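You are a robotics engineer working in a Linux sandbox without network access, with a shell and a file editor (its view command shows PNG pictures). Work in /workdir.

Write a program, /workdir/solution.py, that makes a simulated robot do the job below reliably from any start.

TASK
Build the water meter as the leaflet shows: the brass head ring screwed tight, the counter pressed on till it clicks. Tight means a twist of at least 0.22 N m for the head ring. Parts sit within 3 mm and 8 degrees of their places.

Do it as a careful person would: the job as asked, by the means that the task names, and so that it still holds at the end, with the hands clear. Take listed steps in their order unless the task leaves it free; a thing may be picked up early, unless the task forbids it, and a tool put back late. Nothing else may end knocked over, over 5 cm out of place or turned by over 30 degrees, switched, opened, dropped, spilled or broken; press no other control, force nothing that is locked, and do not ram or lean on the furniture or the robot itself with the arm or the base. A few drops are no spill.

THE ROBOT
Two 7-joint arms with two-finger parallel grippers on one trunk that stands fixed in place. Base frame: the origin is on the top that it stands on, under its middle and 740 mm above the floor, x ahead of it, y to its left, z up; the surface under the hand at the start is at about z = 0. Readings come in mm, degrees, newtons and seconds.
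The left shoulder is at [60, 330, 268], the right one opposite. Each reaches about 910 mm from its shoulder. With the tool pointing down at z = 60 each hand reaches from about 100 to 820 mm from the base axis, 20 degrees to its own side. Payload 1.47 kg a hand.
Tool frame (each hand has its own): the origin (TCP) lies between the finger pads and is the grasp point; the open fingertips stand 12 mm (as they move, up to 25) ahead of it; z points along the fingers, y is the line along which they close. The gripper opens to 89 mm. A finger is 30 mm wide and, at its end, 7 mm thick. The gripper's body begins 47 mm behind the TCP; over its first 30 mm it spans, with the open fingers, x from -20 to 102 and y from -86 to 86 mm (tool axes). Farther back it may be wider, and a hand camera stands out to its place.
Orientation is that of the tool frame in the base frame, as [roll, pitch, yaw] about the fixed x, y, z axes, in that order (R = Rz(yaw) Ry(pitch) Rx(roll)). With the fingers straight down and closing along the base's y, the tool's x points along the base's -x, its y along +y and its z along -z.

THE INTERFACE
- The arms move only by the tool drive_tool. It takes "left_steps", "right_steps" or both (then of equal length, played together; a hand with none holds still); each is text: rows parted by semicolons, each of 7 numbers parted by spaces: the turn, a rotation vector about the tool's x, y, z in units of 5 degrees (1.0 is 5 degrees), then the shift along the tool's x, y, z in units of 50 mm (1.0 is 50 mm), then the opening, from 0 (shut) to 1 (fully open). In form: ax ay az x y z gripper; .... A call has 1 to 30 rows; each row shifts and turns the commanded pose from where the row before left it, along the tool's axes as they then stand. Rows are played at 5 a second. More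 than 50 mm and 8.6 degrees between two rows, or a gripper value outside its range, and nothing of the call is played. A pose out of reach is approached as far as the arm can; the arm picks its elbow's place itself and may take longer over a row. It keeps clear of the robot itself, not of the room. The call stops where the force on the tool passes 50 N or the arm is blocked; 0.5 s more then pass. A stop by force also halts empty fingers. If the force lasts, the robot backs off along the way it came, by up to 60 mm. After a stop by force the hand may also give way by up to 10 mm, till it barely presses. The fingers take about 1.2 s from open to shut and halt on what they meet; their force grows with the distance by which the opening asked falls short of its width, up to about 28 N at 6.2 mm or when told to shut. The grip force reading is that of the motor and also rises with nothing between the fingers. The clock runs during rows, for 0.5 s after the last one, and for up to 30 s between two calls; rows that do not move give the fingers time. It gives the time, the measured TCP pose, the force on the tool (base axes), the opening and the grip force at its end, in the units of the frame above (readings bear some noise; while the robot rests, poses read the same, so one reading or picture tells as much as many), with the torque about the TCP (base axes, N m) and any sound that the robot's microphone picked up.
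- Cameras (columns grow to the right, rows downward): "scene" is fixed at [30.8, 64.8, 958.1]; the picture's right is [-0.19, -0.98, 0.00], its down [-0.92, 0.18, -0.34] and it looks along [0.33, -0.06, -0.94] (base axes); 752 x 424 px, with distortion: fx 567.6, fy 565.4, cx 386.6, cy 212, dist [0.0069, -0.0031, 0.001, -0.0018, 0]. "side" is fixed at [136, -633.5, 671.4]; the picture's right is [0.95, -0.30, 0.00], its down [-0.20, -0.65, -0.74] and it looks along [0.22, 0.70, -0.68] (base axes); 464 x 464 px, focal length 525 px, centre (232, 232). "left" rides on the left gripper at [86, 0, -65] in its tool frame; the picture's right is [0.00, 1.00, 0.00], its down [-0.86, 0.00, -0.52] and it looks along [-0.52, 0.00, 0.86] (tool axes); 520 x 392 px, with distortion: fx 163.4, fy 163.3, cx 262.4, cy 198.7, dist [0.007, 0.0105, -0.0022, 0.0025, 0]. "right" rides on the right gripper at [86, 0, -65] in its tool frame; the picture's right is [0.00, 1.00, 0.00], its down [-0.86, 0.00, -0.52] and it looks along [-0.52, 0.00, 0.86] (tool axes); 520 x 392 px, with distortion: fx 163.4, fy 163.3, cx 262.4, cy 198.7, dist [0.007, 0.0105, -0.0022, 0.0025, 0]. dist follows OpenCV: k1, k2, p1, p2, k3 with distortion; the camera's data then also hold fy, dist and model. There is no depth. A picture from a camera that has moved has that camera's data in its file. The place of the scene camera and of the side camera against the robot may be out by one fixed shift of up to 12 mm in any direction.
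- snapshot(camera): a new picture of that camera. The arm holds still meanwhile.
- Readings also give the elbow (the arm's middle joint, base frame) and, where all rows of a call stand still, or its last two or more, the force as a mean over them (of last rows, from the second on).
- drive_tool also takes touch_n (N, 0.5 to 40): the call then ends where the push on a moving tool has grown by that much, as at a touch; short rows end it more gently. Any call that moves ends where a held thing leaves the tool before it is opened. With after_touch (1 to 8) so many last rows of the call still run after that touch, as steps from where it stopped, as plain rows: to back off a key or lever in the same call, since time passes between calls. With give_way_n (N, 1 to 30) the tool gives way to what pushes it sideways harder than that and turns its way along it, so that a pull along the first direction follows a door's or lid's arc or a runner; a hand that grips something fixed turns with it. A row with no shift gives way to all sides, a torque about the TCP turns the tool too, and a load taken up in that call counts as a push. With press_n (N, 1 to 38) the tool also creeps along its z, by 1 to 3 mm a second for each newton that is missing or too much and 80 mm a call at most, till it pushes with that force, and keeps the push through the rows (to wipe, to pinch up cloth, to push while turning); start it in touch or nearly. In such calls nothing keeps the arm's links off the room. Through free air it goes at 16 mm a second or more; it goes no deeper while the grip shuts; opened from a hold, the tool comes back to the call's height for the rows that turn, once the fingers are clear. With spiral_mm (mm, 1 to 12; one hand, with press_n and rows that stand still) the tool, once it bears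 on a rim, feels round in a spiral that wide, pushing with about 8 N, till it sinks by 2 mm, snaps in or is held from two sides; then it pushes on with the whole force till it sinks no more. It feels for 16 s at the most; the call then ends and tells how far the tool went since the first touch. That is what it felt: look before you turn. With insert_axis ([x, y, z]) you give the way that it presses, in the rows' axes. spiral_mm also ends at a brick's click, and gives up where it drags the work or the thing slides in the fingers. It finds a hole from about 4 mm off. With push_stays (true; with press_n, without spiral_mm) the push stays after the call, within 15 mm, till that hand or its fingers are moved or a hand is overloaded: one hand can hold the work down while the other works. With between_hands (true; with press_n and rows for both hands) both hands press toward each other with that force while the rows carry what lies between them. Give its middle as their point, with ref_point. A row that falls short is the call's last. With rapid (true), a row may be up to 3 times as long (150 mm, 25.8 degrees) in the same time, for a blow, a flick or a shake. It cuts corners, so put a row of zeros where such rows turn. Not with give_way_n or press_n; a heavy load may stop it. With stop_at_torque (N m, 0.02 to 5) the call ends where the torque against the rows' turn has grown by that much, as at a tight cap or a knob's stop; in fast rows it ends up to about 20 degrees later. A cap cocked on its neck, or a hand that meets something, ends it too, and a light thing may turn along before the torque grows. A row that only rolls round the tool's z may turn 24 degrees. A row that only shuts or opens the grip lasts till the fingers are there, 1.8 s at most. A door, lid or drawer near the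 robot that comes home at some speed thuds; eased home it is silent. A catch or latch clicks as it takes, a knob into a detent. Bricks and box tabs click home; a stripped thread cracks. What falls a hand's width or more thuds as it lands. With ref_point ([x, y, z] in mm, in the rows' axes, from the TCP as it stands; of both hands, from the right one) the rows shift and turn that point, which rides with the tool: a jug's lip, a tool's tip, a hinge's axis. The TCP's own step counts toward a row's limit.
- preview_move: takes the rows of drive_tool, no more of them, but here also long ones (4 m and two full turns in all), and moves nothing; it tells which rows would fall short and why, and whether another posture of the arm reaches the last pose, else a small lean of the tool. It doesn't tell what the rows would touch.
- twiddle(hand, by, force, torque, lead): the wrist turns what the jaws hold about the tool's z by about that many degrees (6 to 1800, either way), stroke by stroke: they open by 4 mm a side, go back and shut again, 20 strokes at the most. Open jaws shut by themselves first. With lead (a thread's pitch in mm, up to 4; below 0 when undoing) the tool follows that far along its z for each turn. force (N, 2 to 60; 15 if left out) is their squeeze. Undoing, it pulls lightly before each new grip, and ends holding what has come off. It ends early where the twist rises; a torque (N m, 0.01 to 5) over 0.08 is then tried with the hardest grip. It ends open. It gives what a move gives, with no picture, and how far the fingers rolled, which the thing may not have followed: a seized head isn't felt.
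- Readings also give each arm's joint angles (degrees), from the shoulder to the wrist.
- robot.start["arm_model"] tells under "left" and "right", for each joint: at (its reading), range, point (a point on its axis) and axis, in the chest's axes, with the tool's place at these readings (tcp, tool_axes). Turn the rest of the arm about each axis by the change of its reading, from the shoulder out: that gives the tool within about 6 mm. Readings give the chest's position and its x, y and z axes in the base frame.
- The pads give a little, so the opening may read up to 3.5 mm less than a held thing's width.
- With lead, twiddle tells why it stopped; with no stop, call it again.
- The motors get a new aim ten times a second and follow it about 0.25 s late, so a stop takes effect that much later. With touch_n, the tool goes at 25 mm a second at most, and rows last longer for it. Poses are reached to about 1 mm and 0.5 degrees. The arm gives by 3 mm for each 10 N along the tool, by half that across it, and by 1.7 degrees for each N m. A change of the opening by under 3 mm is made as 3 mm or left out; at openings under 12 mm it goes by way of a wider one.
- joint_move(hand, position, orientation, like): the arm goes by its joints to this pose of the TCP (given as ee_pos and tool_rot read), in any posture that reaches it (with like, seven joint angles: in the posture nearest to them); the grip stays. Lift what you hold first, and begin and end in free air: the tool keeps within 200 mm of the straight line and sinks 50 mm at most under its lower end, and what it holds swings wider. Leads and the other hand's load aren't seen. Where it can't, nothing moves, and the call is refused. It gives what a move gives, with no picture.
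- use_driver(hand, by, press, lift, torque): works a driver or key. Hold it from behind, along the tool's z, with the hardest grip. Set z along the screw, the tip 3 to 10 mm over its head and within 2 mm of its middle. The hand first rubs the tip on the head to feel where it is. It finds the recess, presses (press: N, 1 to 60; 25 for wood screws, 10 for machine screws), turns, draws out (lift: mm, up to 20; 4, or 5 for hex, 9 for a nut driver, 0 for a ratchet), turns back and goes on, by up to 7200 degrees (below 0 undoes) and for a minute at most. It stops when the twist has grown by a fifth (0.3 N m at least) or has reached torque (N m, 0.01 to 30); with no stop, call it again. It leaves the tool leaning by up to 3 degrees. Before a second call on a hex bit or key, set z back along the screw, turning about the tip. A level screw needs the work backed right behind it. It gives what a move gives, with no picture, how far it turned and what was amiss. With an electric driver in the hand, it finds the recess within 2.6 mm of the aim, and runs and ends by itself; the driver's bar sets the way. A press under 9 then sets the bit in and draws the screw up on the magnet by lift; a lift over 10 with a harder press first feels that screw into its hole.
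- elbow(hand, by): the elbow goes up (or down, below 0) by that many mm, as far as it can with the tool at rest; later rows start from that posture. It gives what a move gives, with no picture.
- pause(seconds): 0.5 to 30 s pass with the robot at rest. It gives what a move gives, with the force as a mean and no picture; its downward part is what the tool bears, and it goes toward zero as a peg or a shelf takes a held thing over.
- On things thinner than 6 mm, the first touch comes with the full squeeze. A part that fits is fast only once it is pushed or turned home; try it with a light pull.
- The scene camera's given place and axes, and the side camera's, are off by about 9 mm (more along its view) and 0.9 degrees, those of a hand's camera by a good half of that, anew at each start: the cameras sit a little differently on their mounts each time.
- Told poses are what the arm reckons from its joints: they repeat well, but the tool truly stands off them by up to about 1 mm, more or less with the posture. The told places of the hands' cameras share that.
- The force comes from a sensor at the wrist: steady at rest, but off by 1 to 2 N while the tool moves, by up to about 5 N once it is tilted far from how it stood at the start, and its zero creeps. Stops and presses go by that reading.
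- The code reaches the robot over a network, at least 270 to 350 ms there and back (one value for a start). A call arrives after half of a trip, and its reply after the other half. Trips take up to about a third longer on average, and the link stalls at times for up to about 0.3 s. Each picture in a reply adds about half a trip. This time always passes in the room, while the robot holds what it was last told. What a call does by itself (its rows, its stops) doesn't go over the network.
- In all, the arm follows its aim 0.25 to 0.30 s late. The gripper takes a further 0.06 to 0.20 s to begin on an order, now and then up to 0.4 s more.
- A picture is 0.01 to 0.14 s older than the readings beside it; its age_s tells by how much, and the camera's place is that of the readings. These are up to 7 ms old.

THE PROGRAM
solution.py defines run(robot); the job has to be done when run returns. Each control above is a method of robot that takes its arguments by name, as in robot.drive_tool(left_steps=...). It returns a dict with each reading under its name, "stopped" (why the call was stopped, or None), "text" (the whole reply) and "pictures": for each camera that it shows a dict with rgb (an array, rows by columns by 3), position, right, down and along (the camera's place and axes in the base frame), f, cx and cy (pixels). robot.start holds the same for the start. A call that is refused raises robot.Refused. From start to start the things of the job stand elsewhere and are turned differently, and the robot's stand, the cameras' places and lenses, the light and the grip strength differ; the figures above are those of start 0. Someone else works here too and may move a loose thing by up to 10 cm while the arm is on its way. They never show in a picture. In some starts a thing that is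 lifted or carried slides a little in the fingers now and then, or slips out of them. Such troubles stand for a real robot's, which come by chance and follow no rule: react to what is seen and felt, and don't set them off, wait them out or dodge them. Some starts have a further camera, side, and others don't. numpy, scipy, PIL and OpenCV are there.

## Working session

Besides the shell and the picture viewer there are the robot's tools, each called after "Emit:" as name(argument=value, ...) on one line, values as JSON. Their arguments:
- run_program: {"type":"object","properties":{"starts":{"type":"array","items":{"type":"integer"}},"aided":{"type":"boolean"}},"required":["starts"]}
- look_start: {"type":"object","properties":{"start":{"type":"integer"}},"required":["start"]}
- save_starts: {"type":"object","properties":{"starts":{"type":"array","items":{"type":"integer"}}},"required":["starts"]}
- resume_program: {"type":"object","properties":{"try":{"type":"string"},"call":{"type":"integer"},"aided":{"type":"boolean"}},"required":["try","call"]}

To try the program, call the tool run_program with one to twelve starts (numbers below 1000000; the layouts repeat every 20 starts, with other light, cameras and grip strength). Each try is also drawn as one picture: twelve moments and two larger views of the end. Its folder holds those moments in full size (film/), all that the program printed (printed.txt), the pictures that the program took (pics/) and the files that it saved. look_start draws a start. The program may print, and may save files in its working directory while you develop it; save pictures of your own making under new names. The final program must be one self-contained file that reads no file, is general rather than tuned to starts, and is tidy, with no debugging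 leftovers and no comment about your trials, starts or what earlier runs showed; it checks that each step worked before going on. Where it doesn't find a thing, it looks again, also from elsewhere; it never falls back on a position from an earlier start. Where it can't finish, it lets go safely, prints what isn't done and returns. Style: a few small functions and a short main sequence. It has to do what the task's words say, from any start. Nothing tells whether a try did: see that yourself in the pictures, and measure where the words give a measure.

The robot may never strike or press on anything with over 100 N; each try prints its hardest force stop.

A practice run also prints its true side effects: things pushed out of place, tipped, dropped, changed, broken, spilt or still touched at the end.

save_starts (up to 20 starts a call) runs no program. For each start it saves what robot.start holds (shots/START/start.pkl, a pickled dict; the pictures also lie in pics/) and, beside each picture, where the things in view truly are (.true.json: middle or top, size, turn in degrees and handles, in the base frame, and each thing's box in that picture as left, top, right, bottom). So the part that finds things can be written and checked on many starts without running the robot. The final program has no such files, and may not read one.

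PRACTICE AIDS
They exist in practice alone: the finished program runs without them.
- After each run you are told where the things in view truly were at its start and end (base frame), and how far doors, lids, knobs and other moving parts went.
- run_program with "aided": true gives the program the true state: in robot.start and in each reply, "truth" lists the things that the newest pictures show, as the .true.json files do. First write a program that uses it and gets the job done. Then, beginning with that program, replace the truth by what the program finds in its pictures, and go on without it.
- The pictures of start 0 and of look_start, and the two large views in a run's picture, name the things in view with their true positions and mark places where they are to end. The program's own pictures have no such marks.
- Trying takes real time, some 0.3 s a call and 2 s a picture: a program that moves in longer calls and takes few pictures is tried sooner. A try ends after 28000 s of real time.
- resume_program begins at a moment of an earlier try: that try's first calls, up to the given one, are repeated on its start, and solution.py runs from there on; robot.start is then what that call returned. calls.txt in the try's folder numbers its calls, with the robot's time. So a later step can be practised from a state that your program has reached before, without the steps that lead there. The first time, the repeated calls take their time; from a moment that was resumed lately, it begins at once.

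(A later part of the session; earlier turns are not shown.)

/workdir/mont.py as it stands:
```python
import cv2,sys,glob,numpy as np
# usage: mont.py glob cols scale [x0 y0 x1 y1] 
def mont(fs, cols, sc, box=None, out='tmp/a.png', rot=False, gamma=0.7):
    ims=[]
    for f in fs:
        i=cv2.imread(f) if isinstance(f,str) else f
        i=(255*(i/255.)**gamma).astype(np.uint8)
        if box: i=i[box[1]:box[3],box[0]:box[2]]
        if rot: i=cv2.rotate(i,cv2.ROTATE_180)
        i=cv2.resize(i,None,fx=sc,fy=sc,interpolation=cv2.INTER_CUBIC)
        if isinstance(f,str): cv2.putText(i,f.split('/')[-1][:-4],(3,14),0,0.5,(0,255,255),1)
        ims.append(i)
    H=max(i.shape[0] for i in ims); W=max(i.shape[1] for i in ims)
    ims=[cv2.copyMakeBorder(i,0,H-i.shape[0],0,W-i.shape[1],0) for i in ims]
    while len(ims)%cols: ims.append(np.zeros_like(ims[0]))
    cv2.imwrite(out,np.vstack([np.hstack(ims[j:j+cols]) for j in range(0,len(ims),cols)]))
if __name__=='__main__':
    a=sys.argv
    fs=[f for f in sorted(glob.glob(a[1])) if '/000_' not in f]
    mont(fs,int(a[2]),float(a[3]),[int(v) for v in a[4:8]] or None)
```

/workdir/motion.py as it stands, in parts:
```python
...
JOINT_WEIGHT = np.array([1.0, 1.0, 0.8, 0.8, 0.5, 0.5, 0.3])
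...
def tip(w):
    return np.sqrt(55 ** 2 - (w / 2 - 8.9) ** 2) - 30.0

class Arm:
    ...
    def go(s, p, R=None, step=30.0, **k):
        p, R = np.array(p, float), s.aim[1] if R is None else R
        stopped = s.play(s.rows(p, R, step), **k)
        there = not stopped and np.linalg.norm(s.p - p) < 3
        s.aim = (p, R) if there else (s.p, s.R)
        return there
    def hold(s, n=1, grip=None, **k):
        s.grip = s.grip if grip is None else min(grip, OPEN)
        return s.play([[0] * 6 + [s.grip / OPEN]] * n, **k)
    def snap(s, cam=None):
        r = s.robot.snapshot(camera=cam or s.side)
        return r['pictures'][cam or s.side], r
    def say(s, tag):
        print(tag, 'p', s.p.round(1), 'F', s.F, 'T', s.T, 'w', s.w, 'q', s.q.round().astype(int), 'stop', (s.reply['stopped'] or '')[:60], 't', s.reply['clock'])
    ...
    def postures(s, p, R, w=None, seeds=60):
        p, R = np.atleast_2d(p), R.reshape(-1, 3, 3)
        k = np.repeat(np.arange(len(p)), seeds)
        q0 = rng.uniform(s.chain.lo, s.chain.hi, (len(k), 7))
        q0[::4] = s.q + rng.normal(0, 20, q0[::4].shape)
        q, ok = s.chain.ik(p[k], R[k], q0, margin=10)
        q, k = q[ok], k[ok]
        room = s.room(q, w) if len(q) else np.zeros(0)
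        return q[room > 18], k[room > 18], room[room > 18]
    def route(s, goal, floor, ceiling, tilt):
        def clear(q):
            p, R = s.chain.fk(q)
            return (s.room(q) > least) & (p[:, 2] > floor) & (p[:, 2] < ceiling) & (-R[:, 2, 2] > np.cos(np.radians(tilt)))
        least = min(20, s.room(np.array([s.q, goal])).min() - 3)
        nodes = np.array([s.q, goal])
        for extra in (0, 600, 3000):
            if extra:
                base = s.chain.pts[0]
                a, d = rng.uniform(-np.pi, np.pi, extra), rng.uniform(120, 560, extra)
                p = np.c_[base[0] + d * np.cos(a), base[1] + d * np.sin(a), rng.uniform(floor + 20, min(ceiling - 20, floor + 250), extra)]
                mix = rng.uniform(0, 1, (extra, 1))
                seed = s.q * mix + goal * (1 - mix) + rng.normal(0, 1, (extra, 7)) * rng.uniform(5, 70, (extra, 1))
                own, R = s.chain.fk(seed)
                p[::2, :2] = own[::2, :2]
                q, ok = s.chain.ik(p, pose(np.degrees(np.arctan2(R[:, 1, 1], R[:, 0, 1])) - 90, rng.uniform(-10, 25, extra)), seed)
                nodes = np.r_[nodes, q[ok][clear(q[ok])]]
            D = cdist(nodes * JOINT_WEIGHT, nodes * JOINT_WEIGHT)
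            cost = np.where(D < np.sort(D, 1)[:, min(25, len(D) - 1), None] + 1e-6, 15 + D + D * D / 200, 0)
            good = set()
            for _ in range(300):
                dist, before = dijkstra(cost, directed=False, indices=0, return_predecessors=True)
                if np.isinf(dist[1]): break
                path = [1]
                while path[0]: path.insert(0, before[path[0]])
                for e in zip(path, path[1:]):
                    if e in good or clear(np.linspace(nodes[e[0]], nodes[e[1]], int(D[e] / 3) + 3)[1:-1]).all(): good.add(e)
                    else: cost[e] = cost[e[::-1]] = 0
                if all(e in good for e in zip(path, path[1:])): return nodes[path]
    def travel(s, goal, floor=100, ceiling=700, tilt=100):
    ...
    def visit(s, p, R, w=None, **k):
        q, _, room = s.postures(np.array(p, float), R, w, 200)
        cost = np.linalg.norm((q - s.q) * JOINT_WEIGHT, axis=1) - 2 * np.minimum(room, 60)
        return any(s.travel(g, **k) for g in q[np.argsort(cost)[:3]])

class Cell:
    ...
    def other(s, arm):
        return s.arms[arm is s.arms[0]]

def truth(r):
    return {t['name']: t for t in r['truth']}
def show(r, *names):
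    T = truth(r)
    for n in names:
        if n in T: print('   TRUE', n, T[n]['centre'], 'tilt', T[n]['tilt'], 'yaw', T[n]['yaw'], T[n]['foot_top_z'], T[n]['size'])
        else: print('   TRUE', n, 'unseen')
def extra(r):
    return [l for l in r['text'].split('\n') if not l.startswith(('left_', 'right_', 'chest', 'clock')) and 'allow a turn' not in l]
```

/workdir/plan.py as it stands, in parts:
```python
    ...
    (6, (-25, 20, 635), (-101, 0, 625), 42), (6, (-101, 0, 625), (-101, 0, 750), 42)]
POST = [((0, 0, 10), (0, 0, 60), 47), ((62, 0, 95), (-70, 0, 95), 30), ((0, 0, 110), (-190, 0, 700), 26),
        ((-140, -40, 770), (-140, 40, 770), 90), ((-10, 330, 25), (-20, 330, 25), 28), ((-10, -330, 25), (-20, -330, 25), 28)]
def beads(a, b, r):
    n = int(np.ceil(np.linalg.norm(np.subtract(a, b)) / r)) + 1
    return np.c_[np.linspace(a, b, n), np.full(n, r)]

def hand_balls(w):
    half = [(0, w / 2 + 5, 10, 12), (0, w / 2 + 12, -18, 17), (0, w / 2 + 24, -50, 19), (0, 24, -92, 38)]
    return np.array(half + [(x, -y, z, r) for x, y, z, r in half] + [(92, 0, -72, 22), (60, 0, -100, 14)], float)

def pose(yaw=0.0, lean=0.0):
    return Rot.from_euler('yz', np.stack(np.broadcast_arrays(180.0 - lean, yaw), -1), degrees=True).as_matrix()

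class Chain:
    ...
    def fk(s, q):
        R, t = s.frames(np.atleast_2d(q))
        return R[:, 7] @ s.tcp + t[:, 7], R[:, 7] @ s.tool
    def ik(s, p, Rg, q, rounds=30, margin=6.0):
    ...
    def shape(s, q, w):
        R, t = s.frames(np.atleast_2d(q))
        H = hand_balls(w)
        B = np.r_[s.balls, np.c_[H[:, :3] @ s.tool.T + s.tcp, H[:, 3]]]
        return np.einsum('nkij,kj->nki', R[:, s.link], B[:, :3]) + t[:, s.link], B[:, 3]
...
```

View /workdir/tmp/a.png

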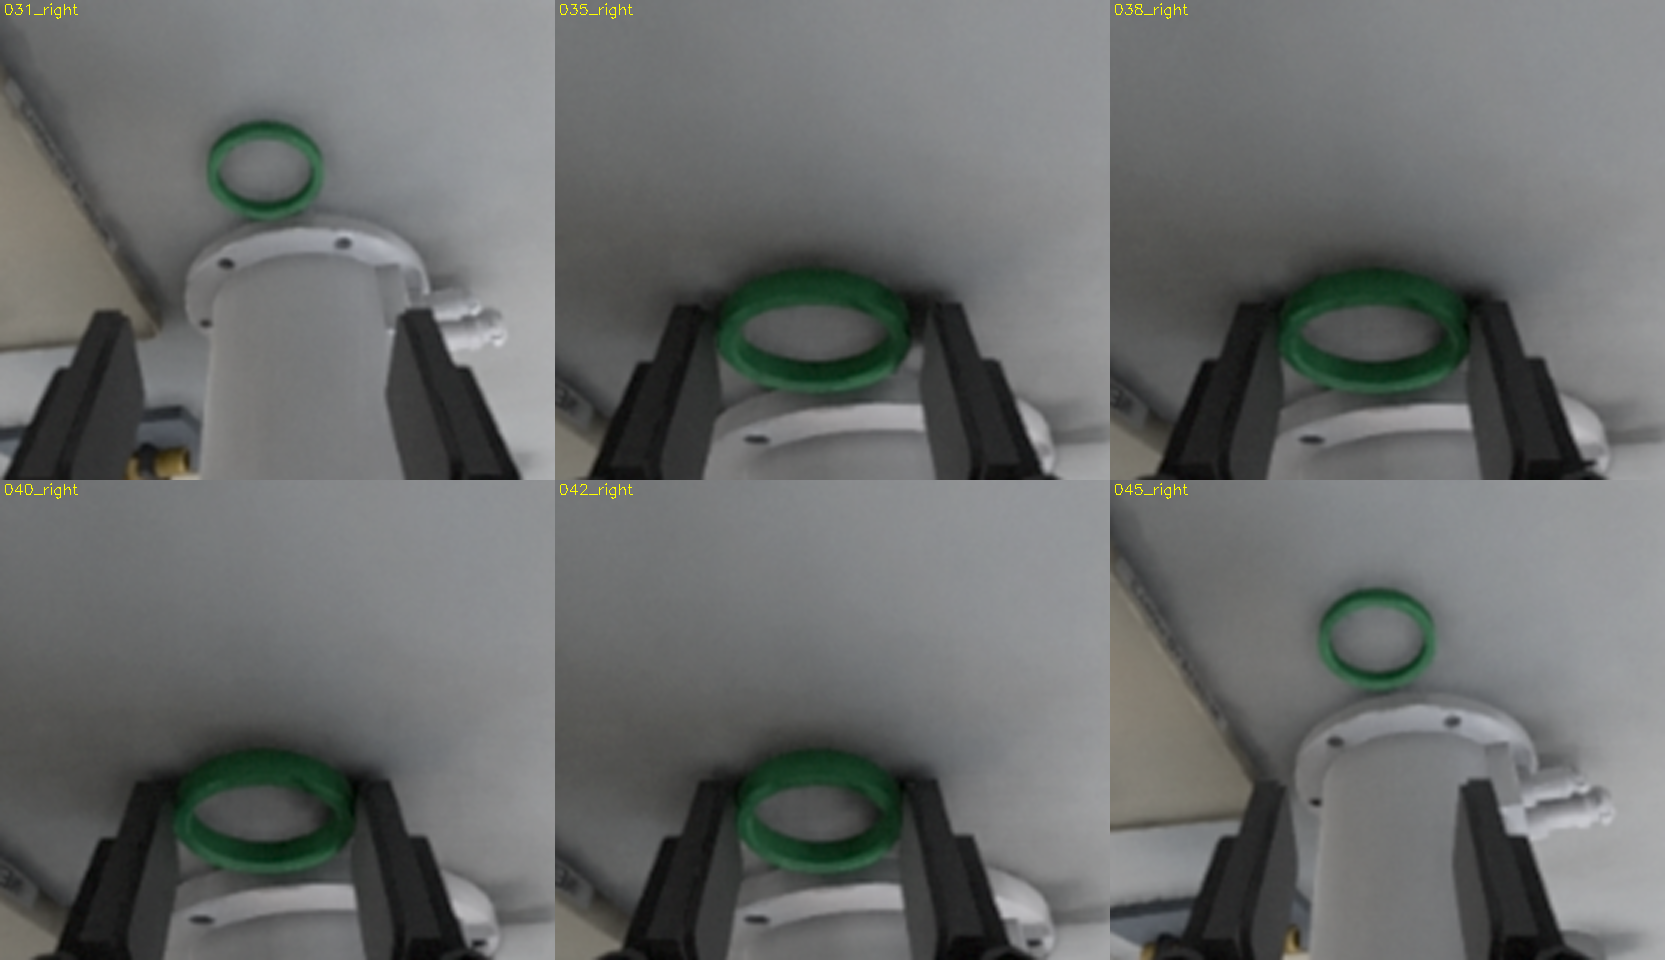

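View /workdir/tmp/b.png

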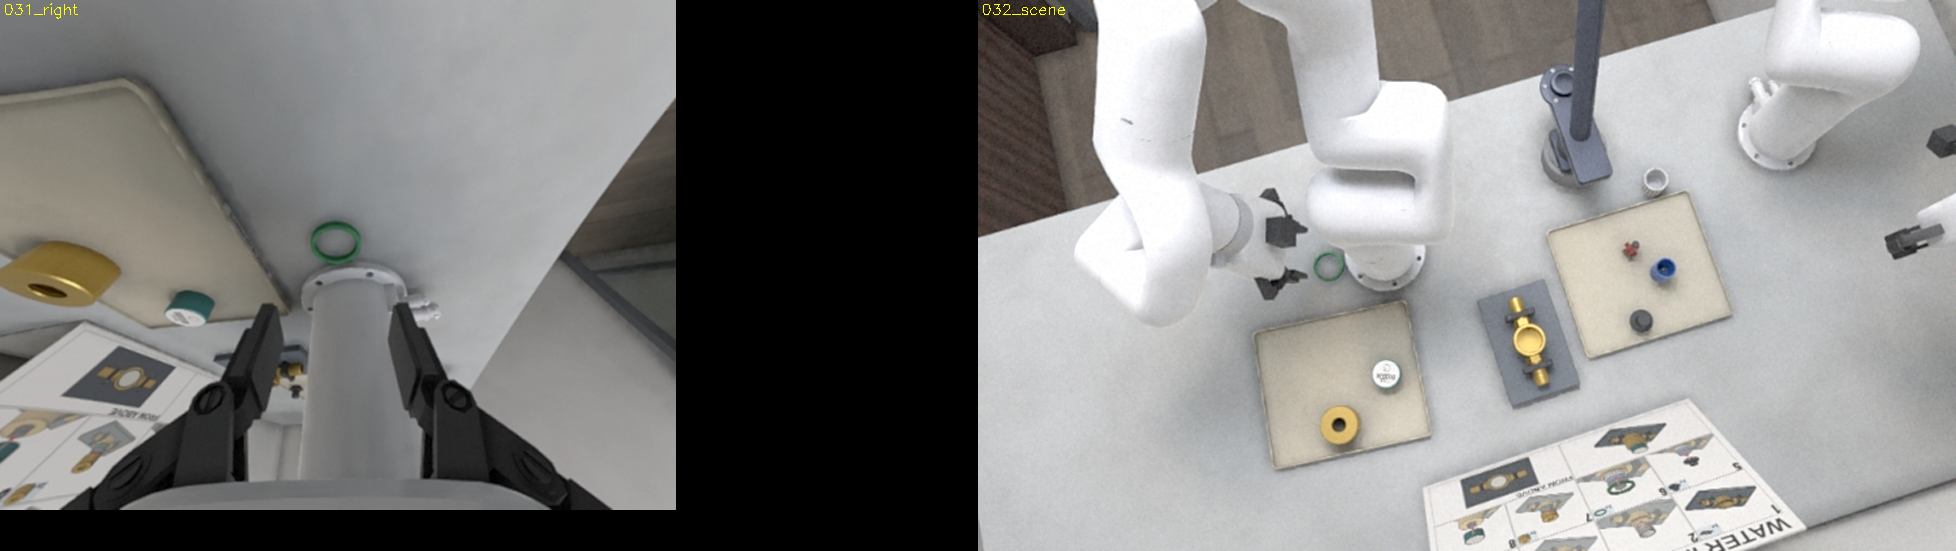

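```bash
cd /workdir; sed -i "s/^                print('   jm'.*$/                pass/" motion.py; cat plan.py motion.py > solution.py; cat >> solution.py <<'EOF'

def run(robot):
    cell = Cell(robot); L, A = cell.arms
    B = np.array([290, 9.]); R = pose(0)
    print(A.visit([320, -300, 200], R))
    print(L.visit([290, 170, 110], pose(-90, 15))); L.say('obs')
    n = 'sealing ring'; c = [240, -321]
    A.hold(1, 62)
    print(A.visit([c[0], c[1], 100], R, floor=90), [c, A.p]); A.say('hover')
    A.go([c[0], c[1], 5 + 3 + tip(47)], R, step=15)
    A.go([c[0], c[1], 5 - 2 + tip(47)], R, step=2, touch_n=2); A.say('touch')
    z = A.p[2]
    A.go([c[0], c[1], z + 1.5], R); A.say('at')
    for w in (46, 45, 44):
        A.hold(1, 52); A.hold(2, w); A.say(f'w{w}'); print(A.reply['right_gripper_force'])
        A.go([c[0], c[1], z + 12], R, step=5); p, r = A.snap(); show(r, n)
        if truth(r)[n]['centre'][2] > 15: break
        A.go([c[0], c[1], z + 1.5], R, step=5)
    A.go([c[0], c[1], 140], R); A.visit([*B, 140], R, floor=120, ceiling=220, tilt=30); p, r = A.snap(); show(r, n); A.say('over')
    A.go([*B, 70 + 23], R); A.say('near'); p, r = A.snap(); show(r, n); L.snap()
    for z in (62, 54, 47, 42):
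        A.go([*B, z + 23], R, step=2, touch_n=3); A.say('down');  p, r = A.snap(); show(r, n, 'chamber cover')
    L.snap()
    A.hold(1, grip=58)
    A.go([*B, 140], R); p, r = A.snap(); show(r, n); L.snap()
    n = 'head ring'; c = [385, -365]
    A.hold(1, 75)
    A.visit([c[0], c[1], 140], R)
    A.go([c[0], c[1], 39 - 20 + tip(55)], R, step=15); A.say('at')
    A.hold(1, grip=0); A.say('shut'); p, r = A.snap(); show(r, n)
    A.go([c[0], c[1], 140], R); A.visit([*B, 140], R, floor=120, ceiling=220, tilt=30); A.say('over')
    A.go([*B, 66 + 14 + 22], R); A.say('near')
    A.go([*B, 34 + 14 + 22], R, step=2, touch_n=4); A.say('down'); A.hold(3); A.say('rest');  p, r = A.snap(); show(r, n, 'sealing ring'); L.snap()
    print(A.reply['text'])
EOF
```

```text
(no output)
```

Emit:
resume_program(try="runs/006_start11", call=87, aided=true)

```text
start 11: the program ran to its end; ended at 225 s after 61 calls; force stops 0; side effects: wm cover is still touched; picture: runs/009_start11/film.png
truly, at the start (base frame, mm): water meter body middle [290.0, 9.0, 22.0], turned -165.0 degrees; strainer basket middle [250.0, 194.0, 22.0], turned 69.0 degrees; measuring chamber middle [345.0, 324.0, 26.0], turned -100.0 degrees; impeller middle [204.0, 234.0, 29.0], turned -10.0 degrees; chamber cover middle [329.0, 180.0, 18.0], turned -94.0 degrees; sealing ring middle [240.0, -321.0, 9.0], turned -76.0 degrees; head ring middle [385.0, -365.0, 22.0], turned 18.0 degrees; counter middle [363.0, -234.0, 17.0], turned -63.0 degrees; water meter leaflet middle [579.0, 24.0, 133.0], turned -90.0 degrees; meter insert tray middle [293.0, 238.0, 6.0], turned -94.0 degrees; meter head tray middle [302.0, -296.0, 6.0], turned -78.0 degrees
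truly, at the end (base frame, mm): water meter body middle [290.0, 9.0, 22.0], turned -165.0 degrees; strainer basket middle [291.0, 10.0, 36.0], turned 69.0 degrees; measuring chamber middle [291.0, 10.0, 42.0], turned -102.0 degrees; chamber cover middle [291.0, 10.0, 70.0], turned -96.0 degrees; sealing ring middle [240.0, -321.0, 9.0], turned -76.0 degrees; head ring middle [385.0, -362.0, 22.0], turned 13.0 degrees; counter middle [363.0, -234.0, 17.0], turned -63.0 degrees; meter insert tray middle [293.0, 238.0, 6.0], turned -94.0 degrees; water meter leaflet middle [579.0, 24.0, 133.0], turned -90.0 degrees; meter head tray middle [302.0, -296.0, 6.0], turned -78.0 degrees
 yaw -76.0 [5.0, 13.0] [47.0, 47.0, 8.0]
   TRUE chamber cover [291.0, 9.0, 70.0] tilt 2 yaw -95.0 [56.0, 83.0] [36.0, 36.0, 26.0]
down p [290.    9.1  79.4] F [-0.3 -0.3  3. ] T [-0.06 -0.02  0.01] w 47.3 q [ -80  -44  117  110 -133  -58   14] stop stopped in row 3 (right hand): the force on the tool changed t 199.7
   TRUE sealing ring [240.0, -321.0, 9.0] tilt 0 yaw -76.0 [5.0, 13.0] [47.0, 47.0, 8.0]
   TRUE chamber cover [291.0, 9.0, 70.0] tilt 2 yaw -95.0 [56.0, 84.0] [36.0, 36.0, 26.0]
   TRUE sealing ring [240.0, -321.0, 9.0] tilt 0 yaw -76.0 [5.0, 13.0] [47.0, 47.0, 8.0]
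at p [ 385.3 -365.1   40.3] F [-0.2  0.   0.1] T [-0.02 -0.03  0.02] w 74.9 q [-133  -37  112  132 -130  -46  -57] stop  t 210.5
shut p [ 385.3 -364.8   40.6] F [-0.1  0.1  0.3] T [-0.01 -0.02  0.  ] w 54.9 q [-133  -36  112  132 -130  -46  -57] stop  t 213.1
   TRUE head ring [385.0, -365.0, 22.0] tilt 0 yaw 18.0 [5.0, 39.0] [55.0, 55.0, 34.0]
over p [290.1   8.7 139.6] F [-0.4  0.   0. ] T [ 0.02 -0.06  0.02] w 0.0 q [ -71  -60   91  109 -118  -79    3] stop  t 219.4
near p [291.2   8.3 106.6] F [-0.5 -0.4  9.7] T [0.01 0.01 0.01] w 0.0 q [ -72  -61   95  112 -115  -76    1] stop  t 220.7
down p [291.3   8.5 107. ] F [-0.4 -0.3  3. ] T [ 0.02 -0.02  0.02] w 0.0 q [ -72  -61   95  111 -116  -76    1] stop stopped in row 2 (right hand): the force on the tool changed t 222.0
rest p [291.3   8.6 107. ] F [-0.4 -0.4  2.9] T [ 0.03 -0.02  0.01] w 0.0 q [ -72  -61   95  111 -116  -76    1] stop  t 223.5
   TRUE head ring [385.0, -362.0, 22.0] tilt 0 yaw 13.0 [5.0, 39.0] [55.0, 55.0, 34.0]
   TRUE sealing ring [240.0, -321.0, 9.0] tilt 0 yaw -76.0 [5.0, 13.0] [47.0, 47.0, 8.0]
clock: 223.5
left_ee_pos: [289.7, 169.6, 109.7]
left_tool_rot: [179.8, 15.2, 89.9]
left_ft_force: [-0.2, -0.2, -0.4]
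left_mean force: [-0.21, -0.1, -0.31]
left_ft_torque: [0.01, -0.04, 0.01]
left_width: 34.1
left_gripper_force: 0.1
left_joint angles: [130.3, 5.8, -116.4, 143.8, -147.7, -39.4, -101.5]
left_elbow: [91.9, 295.0, 562.2]
right_ee_pos: [291.3, 8.6, 107.0]
right_tool_rot: [179.9, -0.1, 180.0]
right_ft_force: [-0.4, -0.4, 2.9]
right_mean force: [-0.36, -0.36, 2.94]
right_ft_torque: [0.03, -0.02, 0.01]
right_width: 0.0
right_gripper_force: 22.4
right_joint angles: [-71.8, -61.4, 94.8, 111.4, -115.6, -76.0, 1.2]
right_elbow: [28.9, -67.1, 405.0]
right joints allow a turn about the tool's z of: [130.0, -220.0]
chest position: [-0.1, 0.0, 267.9]
chest axes: [[1.0, 0.0, 0.0], [0.0, 1.0, 0.0], [0.0, 0.0, 1.0]]
```

```bash
cd /workdir; D=$(ls -d runs/*_start11 | tail -1); cut -c1-200 $D/printed.txt | head -42; tail -3 $D/calls.txt; python3 -c "
from mont import *
mont(sorted(glob.glob('$D/pics/*right.png'))[-10:],5,1.9,[180,130,345,310])
mont(sorted(glob.glob('$D/pics/*left.png'))[-4:],4,3,[190,190,335,330],out='tmp/b.png',rot=True)
"
```

```text
True
True
obs p [289.9 170.3 109.6] F [-0.1 -0.1 -0.2] T [ 0.02 -0.01  0.02] w 34.1 q [ 131    6 -117  144 -147  -39 -102] stop  t 122.0
True [[240, -321], array([ 239.8, -321.5,   99.5])]
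hover p [ 239.8 -321.5   99.5] F [0.  0.5 0. ] T [-0.08  0.    0.01] w 61.9 q [ -37  -17   33  156 -166  -40  -17] stop  t 140.5
touch p [ 240.4 -321.3   81.2] F [-0.1  0.3  0. ] T [-0.05 -0.01  0.01] w 61.9 q [ -38  -14   35  156 -167  -36  -15] stop  t 148.2
at p [ 239.8 -320.3   82.2] F [-0.1 -0.1 -0.2] T [0.01 0.   0.01] w 61.9 q [ -38  -14   35  156 -167  -36  -15] stop  t 149.3
w46 p [ 239.8 -320.4   82. ] F [-0.1  0.  -0.1] T [0.   0.   0.01] w 46.0 q [ -38  -14   35  156 -167  -36  -15] stop  t 152.2
0.0
   TRUE sealing ring [240.0, -321.0, 9.0] tilt 0 yaw -76.0 [5.0, 13.0] [47.0, 47.0, 8.0]
w45 p [ 239.8 -320.7   82.4] F [-0.2  0.1  0.1] T [-0.01 -0.02  0.01] w 44.7 q [ -38  -14   34  156 -167  -36  -15] stop  t 158.3
0.1
   TRUE sealing ring [240.0, -321.0, 9.0] tilt 0 yaw -76.0 [5.0, 13.0] [47.0, 47.0, 8.0]
w44 p [ 239.8 -320.2   82.4] F [-0.2  0.2  0.3] T [-0.03 -0.03  0.02] w 43.9 q [ -38  -14   34  156 -167  -36  -15] stop  t 164.6
0.1
   TRUE sealing ring [240.0, -321.0, 9.0] tilt 0 yaw -76.0 [5.0, 13.0] [47.0, 47.0, 8.0]
no route
no route
no route
   TRUE sealing ring [240.0, -321.0, 9.0] tilt 0 yaw -76.0 [5.0, 13.0] [47.0, 47.0, 8.0]
over p [ 239.  -320.7  139.7] F [-0.3 -0.1  0. ] T [ 0.02 -0.03  0.01] w 43.9 q [ -36  -24   29  153 -165  -49  -19] stop  t 169.2
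near p [290.    9.8  94. ] F [-1.2 -1.   3. ] T [-0.04 -0.06  0.01] w 46.3 q [ -80  -42  116  109 -135  -59   16] stop  t 190.3
   TRUE sealing ring [240.0, -321.0, 9.0] tilt 0 yaw -76.0 [5.0, 13.0] [47.0, 47.0, 8.0]
down p [290.2   9.5  85.5] F [-0.8 -1.3  3.4] T [-0.02 -0.04  0.02] w 46.8 q [ -81  -43  117  109 -134  -58   15] stop  t 193.5
   TRUE sealing ring [240.0, -321.0, 9.0] tilt 0 yaw -76.0 [5.0, 13.0] [47.0, 47.0, 8.0]
   TRUE chamber cover [292.0, 16.0, 74.0] tilt 18 yaw -93.0 [55.0, 92.0] [36.0, 36.0, 26.0]
down p [289.7  10.7  83.7] F [-0.4  0.1  3.3] T [-0.01 -0.02  0.01] w 46.8 q [ -80  -43  117  109 -134  -58   15] stop stopped in row 3 (right hand): the force on the tool changed t 195.4
   TRUE sealing ring [240.0, -321.0, 9.0] tilt 0 yaw -76.0 [5.0, 13.0] [47.0, 47.0, 8.0]
   TRUE chamber cover [290.0, 11.0, 70.0] tilt 1 yaw -95.0 [56.0, 83.0] [36.0, 36.0, 26.0]
down p [290.6   9.8  78.6] F [-0.2 -0.2  2.4] T [-0.05 -0.03  0.02] w 47.6 q [ -81  -44  117  109 -133  -58   14] stop stopped in row 5 (right hand): the force on the tool changed t 197.8
   TRUE sealing ring [240.0, -321.0, 9.0] tilt 0 yaw -76.0 [5.0, 13.0] [47.0, 47.0, 8.0]
   TRUE chamber cover [291.0, 9.0, 70.0] tilt 2 yaw -95.0 [56.0, 83.0] [36.0, 36.0, 26.0]
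down p [290.    9.1  79.4] F [-0.3 -0.3  3. ] T [-0.06 -0.02  0.01] w 47.3 q [ -80  -44  117  110 -133  -58   14] stop stopped in row 3 (right hand): the force on the tool changed t 199.7
   TRUE sealing ring [240.0, -321.0, 9.0] tilt 0 yaw -76.0 [5.0, 13.0] [47.0, 47.0, 8.0]
   TRUE chamber cover [291.0, 9.0, 70.0] tilt 2 yaw -95.0 [56.0, 84.0] [36.0, 36.0, 26.0]
   TRUE sealing ring [240.0, -321.0, 9.0] tilt 0 yaw -76.0 [5.0, 13.0] [47.0, 47.0, 8.0]
at p [ 385.3 -365.1   40.3] F [-0.2  0.   0.1] T [-0.02 -0.03  0.02] w 74.9 q [-133  -37  112  132 -130  -46  -57] stop  t 210.5
shut p [ 385.3 -364.8   40.6] F [-0.1  0.1  0.3] T [-0.01 -0.02  0.  ] w 54.9 q [-133  -36  112  132 -130  -46  -57] stop  t 213.1
   TRUE head ring [385.0, -365.0, 22.0] tilt 0 yaw 18.0 [5.0, 39.0] [55.0, 55.0, 34.0]
over p [290.1   8.7 139.6] F [-0.4  0.   0. ] T [ 0.02 -0.06  0.02] w 0.0 q [ -71  -60   91  109 -118  -79    3] stop  t 219.4
near p [291.2   8.3 106.6] F [-0.5 -0.4  9.7] T [0.01 0.01 0.01] w 0.0 q [ -72  -61   95  112 -115  -76    1] stop  t 220.7
down p [291.3   8.5 107. ] F [-0.4 -0.3  3. ] T [ 0.02 -0.02  0.02] w 0.0 q [ -72  -61   95  111 -116  -76    1] stop stopped in row 2 (right hand): the force on the tool changed t 222.0
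146 223.5 s drive_tool
147 223.8 s snapshot
148 224.3 s snapshot
```

```bash
cd /workdir; cat plan.py motion.py > solution.py; cat >> solution.py <<'EOF'

def run(robot):
    cell = Cell(robot); L, A = cell.arms
    cell.front = 500
    print(L.visit([300, 330, 250], pose(0)))
    print(A.visit([300, -400, 250], pose(0)))
    A.hold(1, 60); L.hold(1, 60)
    data = []
    def push(arm, target, p0, R):
        if not arm.visit(p0, R, floor=min(p0[2], arm.p[2]) - 10):
            print('skip', p0); return
        q0 = arm.q
        arm.go(target, R, step=20)
        print(arm.side, np.round(p0), 'got', arm.p, arm.q.tolist(), extra(arm.reply))
        data.append((arm.side, arm.q, arm.w, cell.other(arm).q, extra(arm.reply)))
        arm.go(p0, R, step=30)
    b = np.array([60, -330, 0.])
    for az, yaw, lean, z in ((-90, -90, 0, 40), (-90, 90, 0, 40), (-90, 0, 0, 40), (-90, 90, 15, 40), (-90, 90, 30, 40), (-90, -90, 0, 120), (-90, 90, 0, 120), (-90, 90, 15, 120), (-70, 150, 10, 40), (-70, 60, 10, 40)):
        u = np.array([np.cos(np.radians(az)), np.sin(np.radians(az)), 0])
        A.go(A.p + [0, 0, max(0, 110 - A.p[2])])
        push(A, b + u * 70 + [0, 0, z], b + u * 250 + [0, 0, z], pose(yaw, lean))
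    A.go(A.p + [0, 0, 100]); A.visit([300, -500, 300], pose(0))
    for yaw, lean, z in ((-90, 0, 45), (90, 0, 45), (180, 0, 45), (-90, 15, 45), (-90, 0, 130)):
        L.go(L.p + [0, 0, max(0, 130 - L.p[2])])
        L.visit([-10, 165, 140], pose(yaw, lean))
        push(L, [-10, 40, z], [-10, 165, z], pose(yaw, lean))
    pickle.dump(data, open('limits.pkl', 'wb'))
import pickle
EOF
```

```text
(no output)
```

Emit:
run_program(starts=[11], aided=true)

```text
start 11: the program ran to its end; ended at 148 s after 84 calls; force stops 0; side effects: none; picture: runs/010_start11/film.png
truly, at the start (base frame, mm): water meter body middle [290.0, 9.0, 22.0], turned -165.0 degrees; strainer basket middle [250.0, 194.0, 22.0], turned 69.0 degrees; measuring chamber middle [345.0, 324.0, 26.0], turned -100.0 degrees; impeller middle [204.0, 234.0, 29.0], turned -10.0 degrees; chamber cover middle [329.0, 180.0, 18.0], turned -94.0 degrees; sealing ring middle [240.0, -321.0, 9.0], turned -76.0 degrees; head ring middle [385.0, -365.0, 22.0], turned 18.0 degrees; counter middle [363.0, -234.0, 17.0], turned -63.0 degrees; water meter leaflet middle [579.0, 24.0, 133.0], turned -90.0 degrees; meter insert tray middle [293.0, 238.0, 6.0], turned -94.0 degrees; meter head tray middle [302.0, -296.0, 6.0], turned -78.0 degrees
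truly, at the end (base frame, mm): water meter body middle [290.0, 9.0, 22.0], turned -165.0 degrees; strainer basket middle [250.0, 194.0, 22.0], turned 69.0 degrees; measuring chamber middle [345.0, 324.0, 26.0], turned -100.0 degrees; impeller middle [204.0, 234.0, 29.0], turned -10.0 degrees; chamber cover middle [329.0, 180.0, 18.0], turned -94.0 degrees; sealing ring middle [240.0, -321.0, 9.0], turned -76.0 degrees; head ring middle [385.0, -365.0, 22.0], turned 18.0 degrees; counter middle [363.0, -234.0, 17.0], turned -63.0 degrees; meter insert tray middle [293.0, 238.0, 6.0], turned -94.0 degrees; meter head tray middle [302.0, -296.0, 6.0], turned -78.0 degrees
rm can: row 5 (row 5: joint 2, 4 at its end (1 is at the shoulder); short by 22.0 mm and 0.0 degrees)']
skip [  60. -580.   40.]
skip [  60. -580.   40.]
right [  60. -580.  120.] got [  60.3 -504.1  120.2] [-34.1, -100.3, -55.8, 173.9, -56.9, 103.7, -129.2] ["right hand out of reach, approached as far as the arm can: row 5 (row 5: the arm would meet the robot's body; short by 15.0 mm and 0.0 degrees)"]
skip [  60. -580.  120.]
skip [  60. -580.  120.]
right [ 146. -565.   40.] got [ 108.6 -461.7   39.6] [-19.5, -79.7, -72.3, 181.2, -70.6, 89.1, 11.4] ['right hand out of reach, approached as far as the arm can: row 7 (row 7: joint 4 at its end (1 is at the shoulder); short by 17.0 mm and 0.0 degrees)']
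right [ 146. -565.   40.] got [ 110.5 -465.6   40.2] [-37.5, -88.7, -81.6, 181.3, -71.8, 89.5, 83.7] ["right hand out of reach, approached as far as the arm can: row 6 (row 6: the arm would meet the robot's body; short by 15.0 mm and 0.0 degrees)"]
left [-10 165  45] got [-10.   84.6  44.3] [36.0, 34.8, 86.7, 148.8, 124.8, -43.9, 78.1] ["left hand out of reach, approached as far as the arm can: row 5 (row 5: the arm would meet the robot's body; short by 9.0 mm and 0.0 degrees)"]
left [-10 165  45] got [ -9.5 133.6  45. ] [30.0, 7.5, 85.6, 152.1, 164.0, -28.4, -140.4] ["left hand out of reach, approached as far as the arm can: row 2 (row 2: the arm would meet the robot's body; short by 5.0 mm and 0.0 degrees)"]
left [-10 165  45] got [-10.1 104.5  44.7] [34.0, 25.5, 87.8, 150.9, 134.8, -37.0, -19.4] ["left hand out of reach, approached as far as the arm can: row 4 (row 4: the arm would meet the robot's body; short by 11.0 mm and 0.0 degrees)"]
refused it found no way there; nothing moved [-23.  37. 165. 164. 150. -47.  74.] [22.9937889]
refused it found no way there; nothing moved [-23.  37. 165. 164. 150. -47.  74.] [22.9937889]
refused it found no way there; nothing moved [-23.  37. 165. 164. 150. -47.  74.] [22.9937889]
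refused it found no way there; nothing moved [113. -17.  21. 169. 165. -17.  57.] [22.12420821]
refused it found no way there; nothing moved [113. -17.  21. 169. 165. -17.  57.] [22.12420821]
refused it found no way there; nothing moved [114. -17.  20. 169. 164. -17.  59.] [22.12420821]
skip [-10, 165, 45]
left [-10 165 130] got [-10.3 118.1 129.6] [148.2, -11.9, -34.6, 145.1, 170.3, -45.3, 31.1] ["left hand out of reach, approached as far as the arm can: row 3 (row 3: the arm would meet the robot's body; short by 7.0 mm and 0.0 degrees)"]
```

```bash
cd /workdir; D=$(ls -d runs/*_start11 | tail -1); cut -c1-300 $D/printed.txt | head -42; ls $D
```

```text
True
True
right [  60. -580.   40.] got [  60.9 -504.8   40.1] [-47.0, -89.8, -81.2, 181.3, -81.1, 89.3, -135.9] ['right hand out of reach, approached as far as the arm can: row 4 (row 4: joint 4 at its end (1 is at the shoulder); short by 5.0 mm and 0.0 degrees)']
skip [  60. -580.   40.]
right [  60. -580.   40.] got [  60.6 -502.3   40.7] [-45.1, -114.5, -90.7, 181.0, -90.0, 114.6, 136.2] ['right hand out of reach, approached as far as the arm can: row 5 (row 5: joint 2, 4 at its end (1 is at the shoulder); short by 22.0 mm and 0.0 degrees)']
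skip [  60. -580.   40.]
skip [  60. -580.   40.]
right [  60. -580.  120.] got [  60.3 -504.1  120.2] [-34.1, -100.3, -55.8, 173.9, -56.9, 103.7, -129.2] ["right hand out of reach, approached as far as the arm can: row 5 (row 5: the arm would meet the robot's body; short by 15.0 mm and 0.0 degrees)"]
skip [  60. -580.  120.]
skip [  60. -580.  120.]
right [ 146. -565.   40.] got [ 108.6 -461.7   39.6] [-19.5, -79.7, -72.3, 181.2, -70.6, 89.1, 11.4] ['right hand out of reach, approached as far as the arm can: row 7 (row 7: joint 4 at its end (1 is at the shoulder); short by 17.0 mm and 0.0 degrees)']
right [ 146. -565.   40.] got [ 110.5 -465.6   40.2] [-37.5, -88.7, -81.6, 181.3, -71.8, 89.5, 83.7] ["right hand out of reach, approached as far as the arm can: row 6 (row 6: the arm would meet the robot's body; short by 15.0 mm and 0.0 degrees)"]
left [-10 165  45] got [-10.   84.6  44.3] [36.0, 34.8, 86.7, 148.8, 124.8, -43.9, 78.1] ["left hand out of reach, approached as far as the arm can: row 5 (row 5: the arm would meet the robot's body; short by 9.0 mm and 0.0 degrees)"]
left [-10 165  45] got [ -9.5 133.6  45. ] [30.0, 7.5, 85.6, 152.1, 164.0, -28.4, -140.4] ["left hand out of reach, approached as far as the arm can: row 2 (row 2: the arm would meet the robot's body; short by 5.0 mm and 0.0 degrees)"]
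left [-10 165  45] got [-10.1 104.5  44.7] [34.0, 25.5, 87.8, 150.9, 134.8, -37.0, -19.4] ["left hand out of reach, approached as far as the arm can: row 4 (row 4: the arm would meet the robot's body; short by 11.0 mm and 0.0 degrees)"]
refused it found no way there; nothing moved [-23.  37. 165. 164. 150. -47.  74.] [22.9937889]
refused it found no way there; nothing moved [-23.  37. 165. 164. 150. -47.  74.] [22.9937889]
refused it found no way there; nothing moved [-23.  37. 165. 164. 150. -47.  74.] [22.9937889]
refused it found no way there; nothing moved [113. -17.  21. 169. 165. -17.  57.] [22.12420821]
refused it found no way there; nothing moved [113. -17.  21. 169. 165. -17.  57.] [22.12420821]
refused it found no way there; nothing moved [114. -17.  20. 169. 164. -17.  59.] [22.12420821]
skip [-10, 165, 45]
left [-10 165 130] got [-10.3 118.1 129.6] [148.2, -11.9, -34.6, 145.1, 170.3, -45.3, 31.1] ["left hand out of reach, approached as far as the arm can: row 3 (row 3: the arm would meet the robot's body; short by 7.0 mm and 0.0 degrees)"]
calls.txt
film
film.png
limits.pkl
pics
printed.txt
solution.py
```

```bash
cd /workdir; cat > t4.py <<'EOF'
from plan import *
import pickle
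np.set_printoptions(precision=0,suppress=True,linewidth=200)
s=pickle.load(open(f'shots/11/start.pkl','rb'))
C={k:Chain(s['arm_model'][k],np.array(s['chest position'])) for k in ('left','right')}
post=np.vstack([beads(*b) for b in POST])
D=[(d[0],d[1],d[2],d[4][0][60:120]) for d in pickle.load(open('runs/010_start11/limits.pkl','rb'))]
D+=[('right',[37.7, -76.5, -23.2, 161.8, -22.6, 93.3, -149.4],88,'lim'),('right',[55.0, -98.5, -68.2, 176.9, -68.7, 100.1, -127.7],66,'lim'),('right',[-38,-14,35,156,-167,-36,-15],62,'lim'),
('left',[88.4, -76.0, -59.5, 181.0, -59.4, 75.3, -91.1],88,'OK'),('right',[4,-25,-89,165,146,-36,-125],60,'OK'),('right',[-37,-17,33,156,-166,-40,-17],62,'OK'),('left',[-23,37,165,164,150,-47,74],60,'ref'),('left',[113,-17,21,169,165,-17,57],60,'ref')]
for side,q,w,why in D:
    c=C[side]; X,r=c.shape(np.array(q,float),w); X=X[0]; k=c.link
    def best(i,Y,ry,ky):
        d=np.linalg.norm(X[i][:,None]-Y,axis=2)-r[i][:,None]-ry
        a,b=np.unravel_index(d.argmin(),d.shape); (p,),(R,)=c.fk(np.array(q,float))
        return f'{d.min():5.0f} l{k[i][a]} tool{(X[i][a]-p)@R} r{r[i][a]:.0f} vs l{ky[b]} {Y[b]} r{ry[b]:.0f}'
    print(side,why,c.fk(np.array(q,float))[0][0]); print('    ',best(k>=5,X[k<=2],r[k<=2],k[k<=2]),'|',best(k>=2,post[:,:3],post[:,3],[9]*99))
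EOF
python3 t4.py
```

```text
right ow 4 (row 4: joint 4 at its end (1 is at the shoulder); shor [  61. -505.   40.]
        13 l7 tool[ 92.   0. -72.] r22 vs l0 [  60. -330.  108.] r48 |    89 l7 tool[ 92.   0. -72.] r22 vs l9 [ -10. -330.   25.] r28
right ow 5 (row 5: joint 2, 4 at its end (1 is at the shoulder); s [  60. -503.   41.]
        14 l6 tool[  41.   67. -247.] r42 vs l1 [  49. -341.  268.] r46 |    92 l4 tool[216. 207. -73.] r46 vs l9 [ -20. -330.   25.] r28
right ow 5 (row 5: the arm would meet the robot's body; short by 1 [  60. -504.  120.]
         7 l7 tool[ 92.   0. -72.] r22 vs l1 [  54. -338.  178.] r46 |   119 l2 tool[ 319.  -57. -125.] r46 vs l9 [-40.   0. 233.] r26
right ow 7 (row 7: joint 4 at its end (1 is at the shoulder); shor [ 109. -462.   39.]
        16 l6 tool[ -79.   -4. -247.] r42 vs l1 [  55. -344.  268.] r46 |   128 l7 tool[ -0. -35.  10.] r12 vs l9 [ -10. -330.   25.] r28
right ow 6 (row 6: the arm would meet the robot's body; short by 1 [ 110. -466.   40.]
        14 l6 tool[ -28.   74. -247.] r42 vs l1 [  51. -342.  268.] r46 |   102 l7 tool[ -0.  42. -18.] r17 vs l9 [ -10. -330.   25.] r28
left w 5 (row 5: the arm would meet the robot's body; short by 9. [-10.  85.  44.]
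        52 l5 tool[  31.   -9. -323.] r34 vs l2 [ 68. 215. 375.] r46 |   -14 l6 tool[ -35.  -70. -247.] r42 vs l9 [-63.   0. 307.] r26
left w 2 (row 2: the arm would meet the robot's body; short by 5. [-10. 134.  45.]
        36 l6 tool[  -0.   -0. -216.] r42 vs l2 [ 16. 254. 268.] r46 |    -5 l7 tool[ 92.   0. -72.] r22 vs l9 [  0.   0. 110.] r26
left w 4 (row 4: the arm would meet the robot's body; short by 11 [-10. 105.  45.]
        48 l5 tool[  -6.  -15. -347.] r34 vs l2 [ 57. 226. 385.] r46 |    -5 l6 tool[ -65.   44. -247.] r42 vs l9 [-63.   0. 307.] r26
left w 3 (row 3: the arm would meet the robot's body; short by 7. [-10. 119. 130.]
        67 l7 tool[ 92.  -0. -72.] r22 vs l1 [ 66. 319. 223.] r46 |    -2 l6 tool[ -75.  -22. -247.] r42 vs l9 [-79.   0. 356.] r26
right lim [ 227. -329.  228.]
         7 l7 tool[ 92.  -0. -72.] r22 vs l1 [  69. -342.  268.] r46 |   175 l2 tool[200.  41. -40.] r46 vs l9 [ -10. -330.   25.] r28
right lim [ 239. -321.   82.]
        16 l7 tool[ 92.  -0. -72.] r22 vs l1 [  68. -336.  178.] r46 |   154 l7 tool[ 92.  -0. -72.] r22 vs l9 [ -10. -330.   25.] r28
right lim [ 242. -321.   84.]
        21 l7 tool[ 92.   0. -72.] r22 vs l0 [  60. -330.  148.] r48 |   157 l7 tool[ 92.   0. -72.] r22 vs l9 [ -10. -330.   25.] r28
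left OK [168. 192.  70.]
        20 l6 tool[  21.   76. -247.] r42 vs l1 [ 75. 330. 268.] r46 |   116 l7 tool[ -0. -68. -50.] r19 vs l9 [62.  0. 95.] r30
right OK [  53. -423.   28.]
        31 l7 tool[ -0.  24. -92.] r38 vs l0 [  60. -330.  108.] r48 |    47 l7 tool[  0.  42. -18.] r17 vs l9 [ -10. -330.   25.] r28
right OK [ 235. -320.   98.]
        18 l7 tool[ 92.   0. -72.] r22 vs l0 [  60. -330.  148.] r48 |   162 l7 tool[ 92.   0. -72.] r22 vs l9 [ -10. -330.   25.] r28
left ref [ -9. 162. 141.]
        24 l7 tool[ -0.  24. -92.] r38 vs l2 [ 94. 249. 268.] r46 |   118 l7 tool[-0. 35. 10.] r12 vs l9 [ 0.  0. 60.] r47
left ref [ -9. 167.  45.]
        20 l7 tool[ 92.  -0. -72.] r22 vs l0 [ 60. 330. 108.] r48 |    37 l7 tool[ 92.  -0. -72.] r22 vs l9 [-10. 330.  25.] r28
```

```bash
cd /workdir; sed -i 's/((0, 0, 110), (-190, 0, 700), 26)/((-5, 0, 110), (-195, 0, 700), 16)/; s/(92, 0, -72, 22)/(92, 0, -72, 26)/' plan.py; sed -i 's/room > 18/room > 24/g; s/least = min(20,/least = min(28,/' motion.py
cat > exp.py <<'EOF'

def grasp(A, c, ztip, w, wshut, leans=(0, 10, 18, 25)):
    for lean in leans:
        yaw = np.arange(-180, 180, 15); R = pose(yaw, lean)
        p = np.array([c[0], c[1], ztip]) - R[:, :, 2] * tip(wshut)
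        q, k, room = A.postures(p, R, w)
        if not len(q): continue
        qh, ok = A.chain.ik(p[k] - R[k][:, :, 2] * 80, R[k], q)
        room = np.minimum(room, A.room(qh, w)) * ok
        i = np.argmin(np.linalg.norm((qh - A.q) * JOINT_WEIGHT, axis=1) - 10 * np.minimum(room, 45))
        if room[i] > 30: break
    A.hold(1, w)
    assert A.travel(qh[i], floor=80)
    A.say(f'hover yaw {yaw[k[i]]} lean {lean} room {room[i]:.0f}')
    return p[k[i]], R[k[i]]

def carry(A, B, z):
    yaw = np.arange(-180, 180, 15); R = pose(yaw, 0)
    q, k, room = A.postures(np.tile([*B, z], (len(yaw), 1)), R)
    cost = np.linalg.norm((q - A.q) * JOINT_WEIGHT, axis=1) - 2 * np.minimum(room, 60)
    assert any(A.travel(g, floor=z - 15, ceiling=260, tilt=35) for g in q[np.argsort(cost)[:3]])
    A.say('over')
EOF
cat plan.py motion.py exp.py > solution.py; cat >> solution.py <<'EOF'

def run(robot):
    cell = Cell(robot); L, A = cell.arms
    B = np.array([290, 9.]); R = pose(0)
    print(A.visit([320, -300, 200], R))
    print(L.visit([290, 230, 110], pose(-90, 15))); L.say('obs')
    n = 'sealing ring'; c = [240, -321]
    p, R = grasp(A, c, 6.5, 62, 47)
    A.go(p + [0, 0, 4], R, step=15); print(extra(A.reply))
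    A.go(p - [0, 0, 4], R, step=2, touch_n=2); A.say('touch')
    z = A.p[2]
    A.go([c[0], c[1], z + 1.5], R); A.say('at')
    for w in (46, 45, 44, 43):
        A.hold(1, 52); A.hold(2, w); A.say(f'w{w}'); print(A.reply['right_gripper_force'])
        A.go([c[0], c[1], z + 12], R, step=5); p, r = A.snap(); show(r, n)
        if truth(r)[n]['centre'][2] > 15: break
        A.go([c[0], c[1], z + 1.5], R, step=5)
    else: return
    A.go([c[0], c[1], 140], R); carry(A, B, 140); p, r = A.snap(); show(r, n)
    A.go([*B, 70 + 23]); A.say('near'); p, r = A.snap(); show(r, n); L.snap()
    for z in (62, 54, 47, 42):
        A.go([*B, z + 23], step=2, touch_n=3); A.say('down');  p, r = A.snap(); show(r, n, 'chamber cover')
    L.snap()
    A.hold(1, grip=58)
    A.go([*B, 140]); p, r = A.snap(); show(r, n); L.snap()
    n = 'head ring'; c = [385, -365]
    p, R = grasp(A, c, 19, 75, 55)
    A.go(p, R, step=15); A.say('at')
    A.hold(1, grip=0); A.say('shut'); p, r = A.snap(); show(r, n)
    A.go([c[0], c[1], 140], R); A.say('up')
    if A.w < 50: return
    carry(A, B, 140)
    A.go([*B, 66 + 14 + 22]); A.say('near')
    A.go([*B, 34 + 14 + 22], step=2, touch_n=4); A.say('down'); A.hold(3); A.say('rest');  p, r = A.snap(); show(r, n, 'sealing ring'); L.snap()
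    print(A.reply['text'])
EOF
```

```text
(no output)
```

Emit:
resume_program(try="runs/006_start11", call=87, aided=true)

```text
start 11: the program crashed; ended at 143 s after 15 calls; force stops 0; side effects: wm seal is still touched; picture: runs/011_start11/film.png
truly, at the start (base frame, mm): water meter body middle [290.0, 9.0, 22.0], turned -165.0 degrees; strainer basket middle [250.0, 194.0, 22.0], turned 69.0 degrees; measuring chamber middle [345.0, 324.0, 26.0], turned -100.0 degrees; impeller middle [204.0, 234.0, 29.0], turned -10.0 degrees; chamber cover middle [329.0, 180.0, 18.0], turned -94.0 degrees; sealing ring middle [240.0, -321.0, 9.0], turned -76.0 degrees; head ring middle [385.0, -365.0, 22.0], turned 18.0 degrees; counter middle [363.0, -234.0, 17.0], turned -63.0 degrees; water meter leaflet middle [579.0, 24.0, 133.0], turned -90.0 degrees; meter insert tray middle [293.0, 238.0, 6.0], turned -94.0 degrees; meter head tray middle [302.0, -296.0, 6.0], turned -78.0 degrees
truly, at the end (base frame, mm): water meter body middle [290.0, 9.0, 22.0], turned -165.0 degrees; strainer basket middle [290.0, 9.0, 37.0], turned 69.0 degrees; measuring chamber middle [290.0, 9.0, 42.0], turned -100.0 degrees; chamber cover middle [289.0, 9.0, 70.0], turned -94.0 degrees; sealing ring middle [240.0, -321.0, 116.0], turned -76.0 degrees; head ring middle [385.0, -365.0, 22.0], turned 18.0 degrees; counter middle [363.0, -234.0, 17.0], turned -63.0 degrees; meter insert tray middle [293.0, 238.0, 6.0], turned -94.0 degrees; meter head tray middle [302.0, -296.0, 6.0], turned -78.0 degrees; water meter leaflet middle [579.0, 24.0, 133.0], turned -90.0 degrees
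True
True
obs p [290.7 229.4 110.1] F [-0.2  0.1 -0.3] T [-0.02 -0.03  0.02] w 34.1 q [ 116   11 -118  148 -143  -44 -122] stop  t 122.0
hover yaw -105 lean 0 room 31 p [ 239.6 -321.2  109.2] F [0.  0.2 0.1] T [-0.02  0.02  0.01] w 61.9 q [  99  -67  -63  164  122  -75 -171] stop  t 131.5
[]
touch p [ 240.1 -321.    31.4] F [0.1 0.2 0.7] T [-0.02  0.04  0.01] w 61.9 q [ 105  -60  -82  169  104  -62 -163] stop stopped in row 3 (right hand): the force on the tool changed t 134.9
at p [ 240.  -320.9   33.3] F [0.  0.  0.1] T [0.   0.01 0.01] w 61.9 q [ 104  -60  -81  169  105  -62 -163] stop  t 136.0
w46 p [ 240.  -320.8   33.2] F [0.  0.1 0.2] T [0.   0.01 0.  ] w 46.3 q [ 104  -60  -81  169  105  -62 -163] stop  t 138.9
1.0
   TRUE sealing ring [240.0, -321.0, 19.0] tilt 0 yaw -76.0 [15.0, 23.0] [47.0, 47.0, 8.0]
no route
no route
no route
Traceback (most recent call last):
  File "solution.py", line 253, in run
    A.go([c[0], c[1], 140], R); carry(A, B, 140); p, r = A.snap(); show(r, n)
                                ~~~~~^^^^^^^^^^^
  File "solution.py", line 233, in carry
    assert any(A.travel(g, floor=z - 15, ceiling=260, tilt=35) for g in q[np.argsort(cost)[:3]])
           ~~~^^^^^^^^^^^^^^^^^^^^^^^^^^^^^^^^^^^^^^^^^^^^^^^^^^^^^^^^^^^^^^^^^^^^^^^^^^^^^^^^^^
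AssertionError
```

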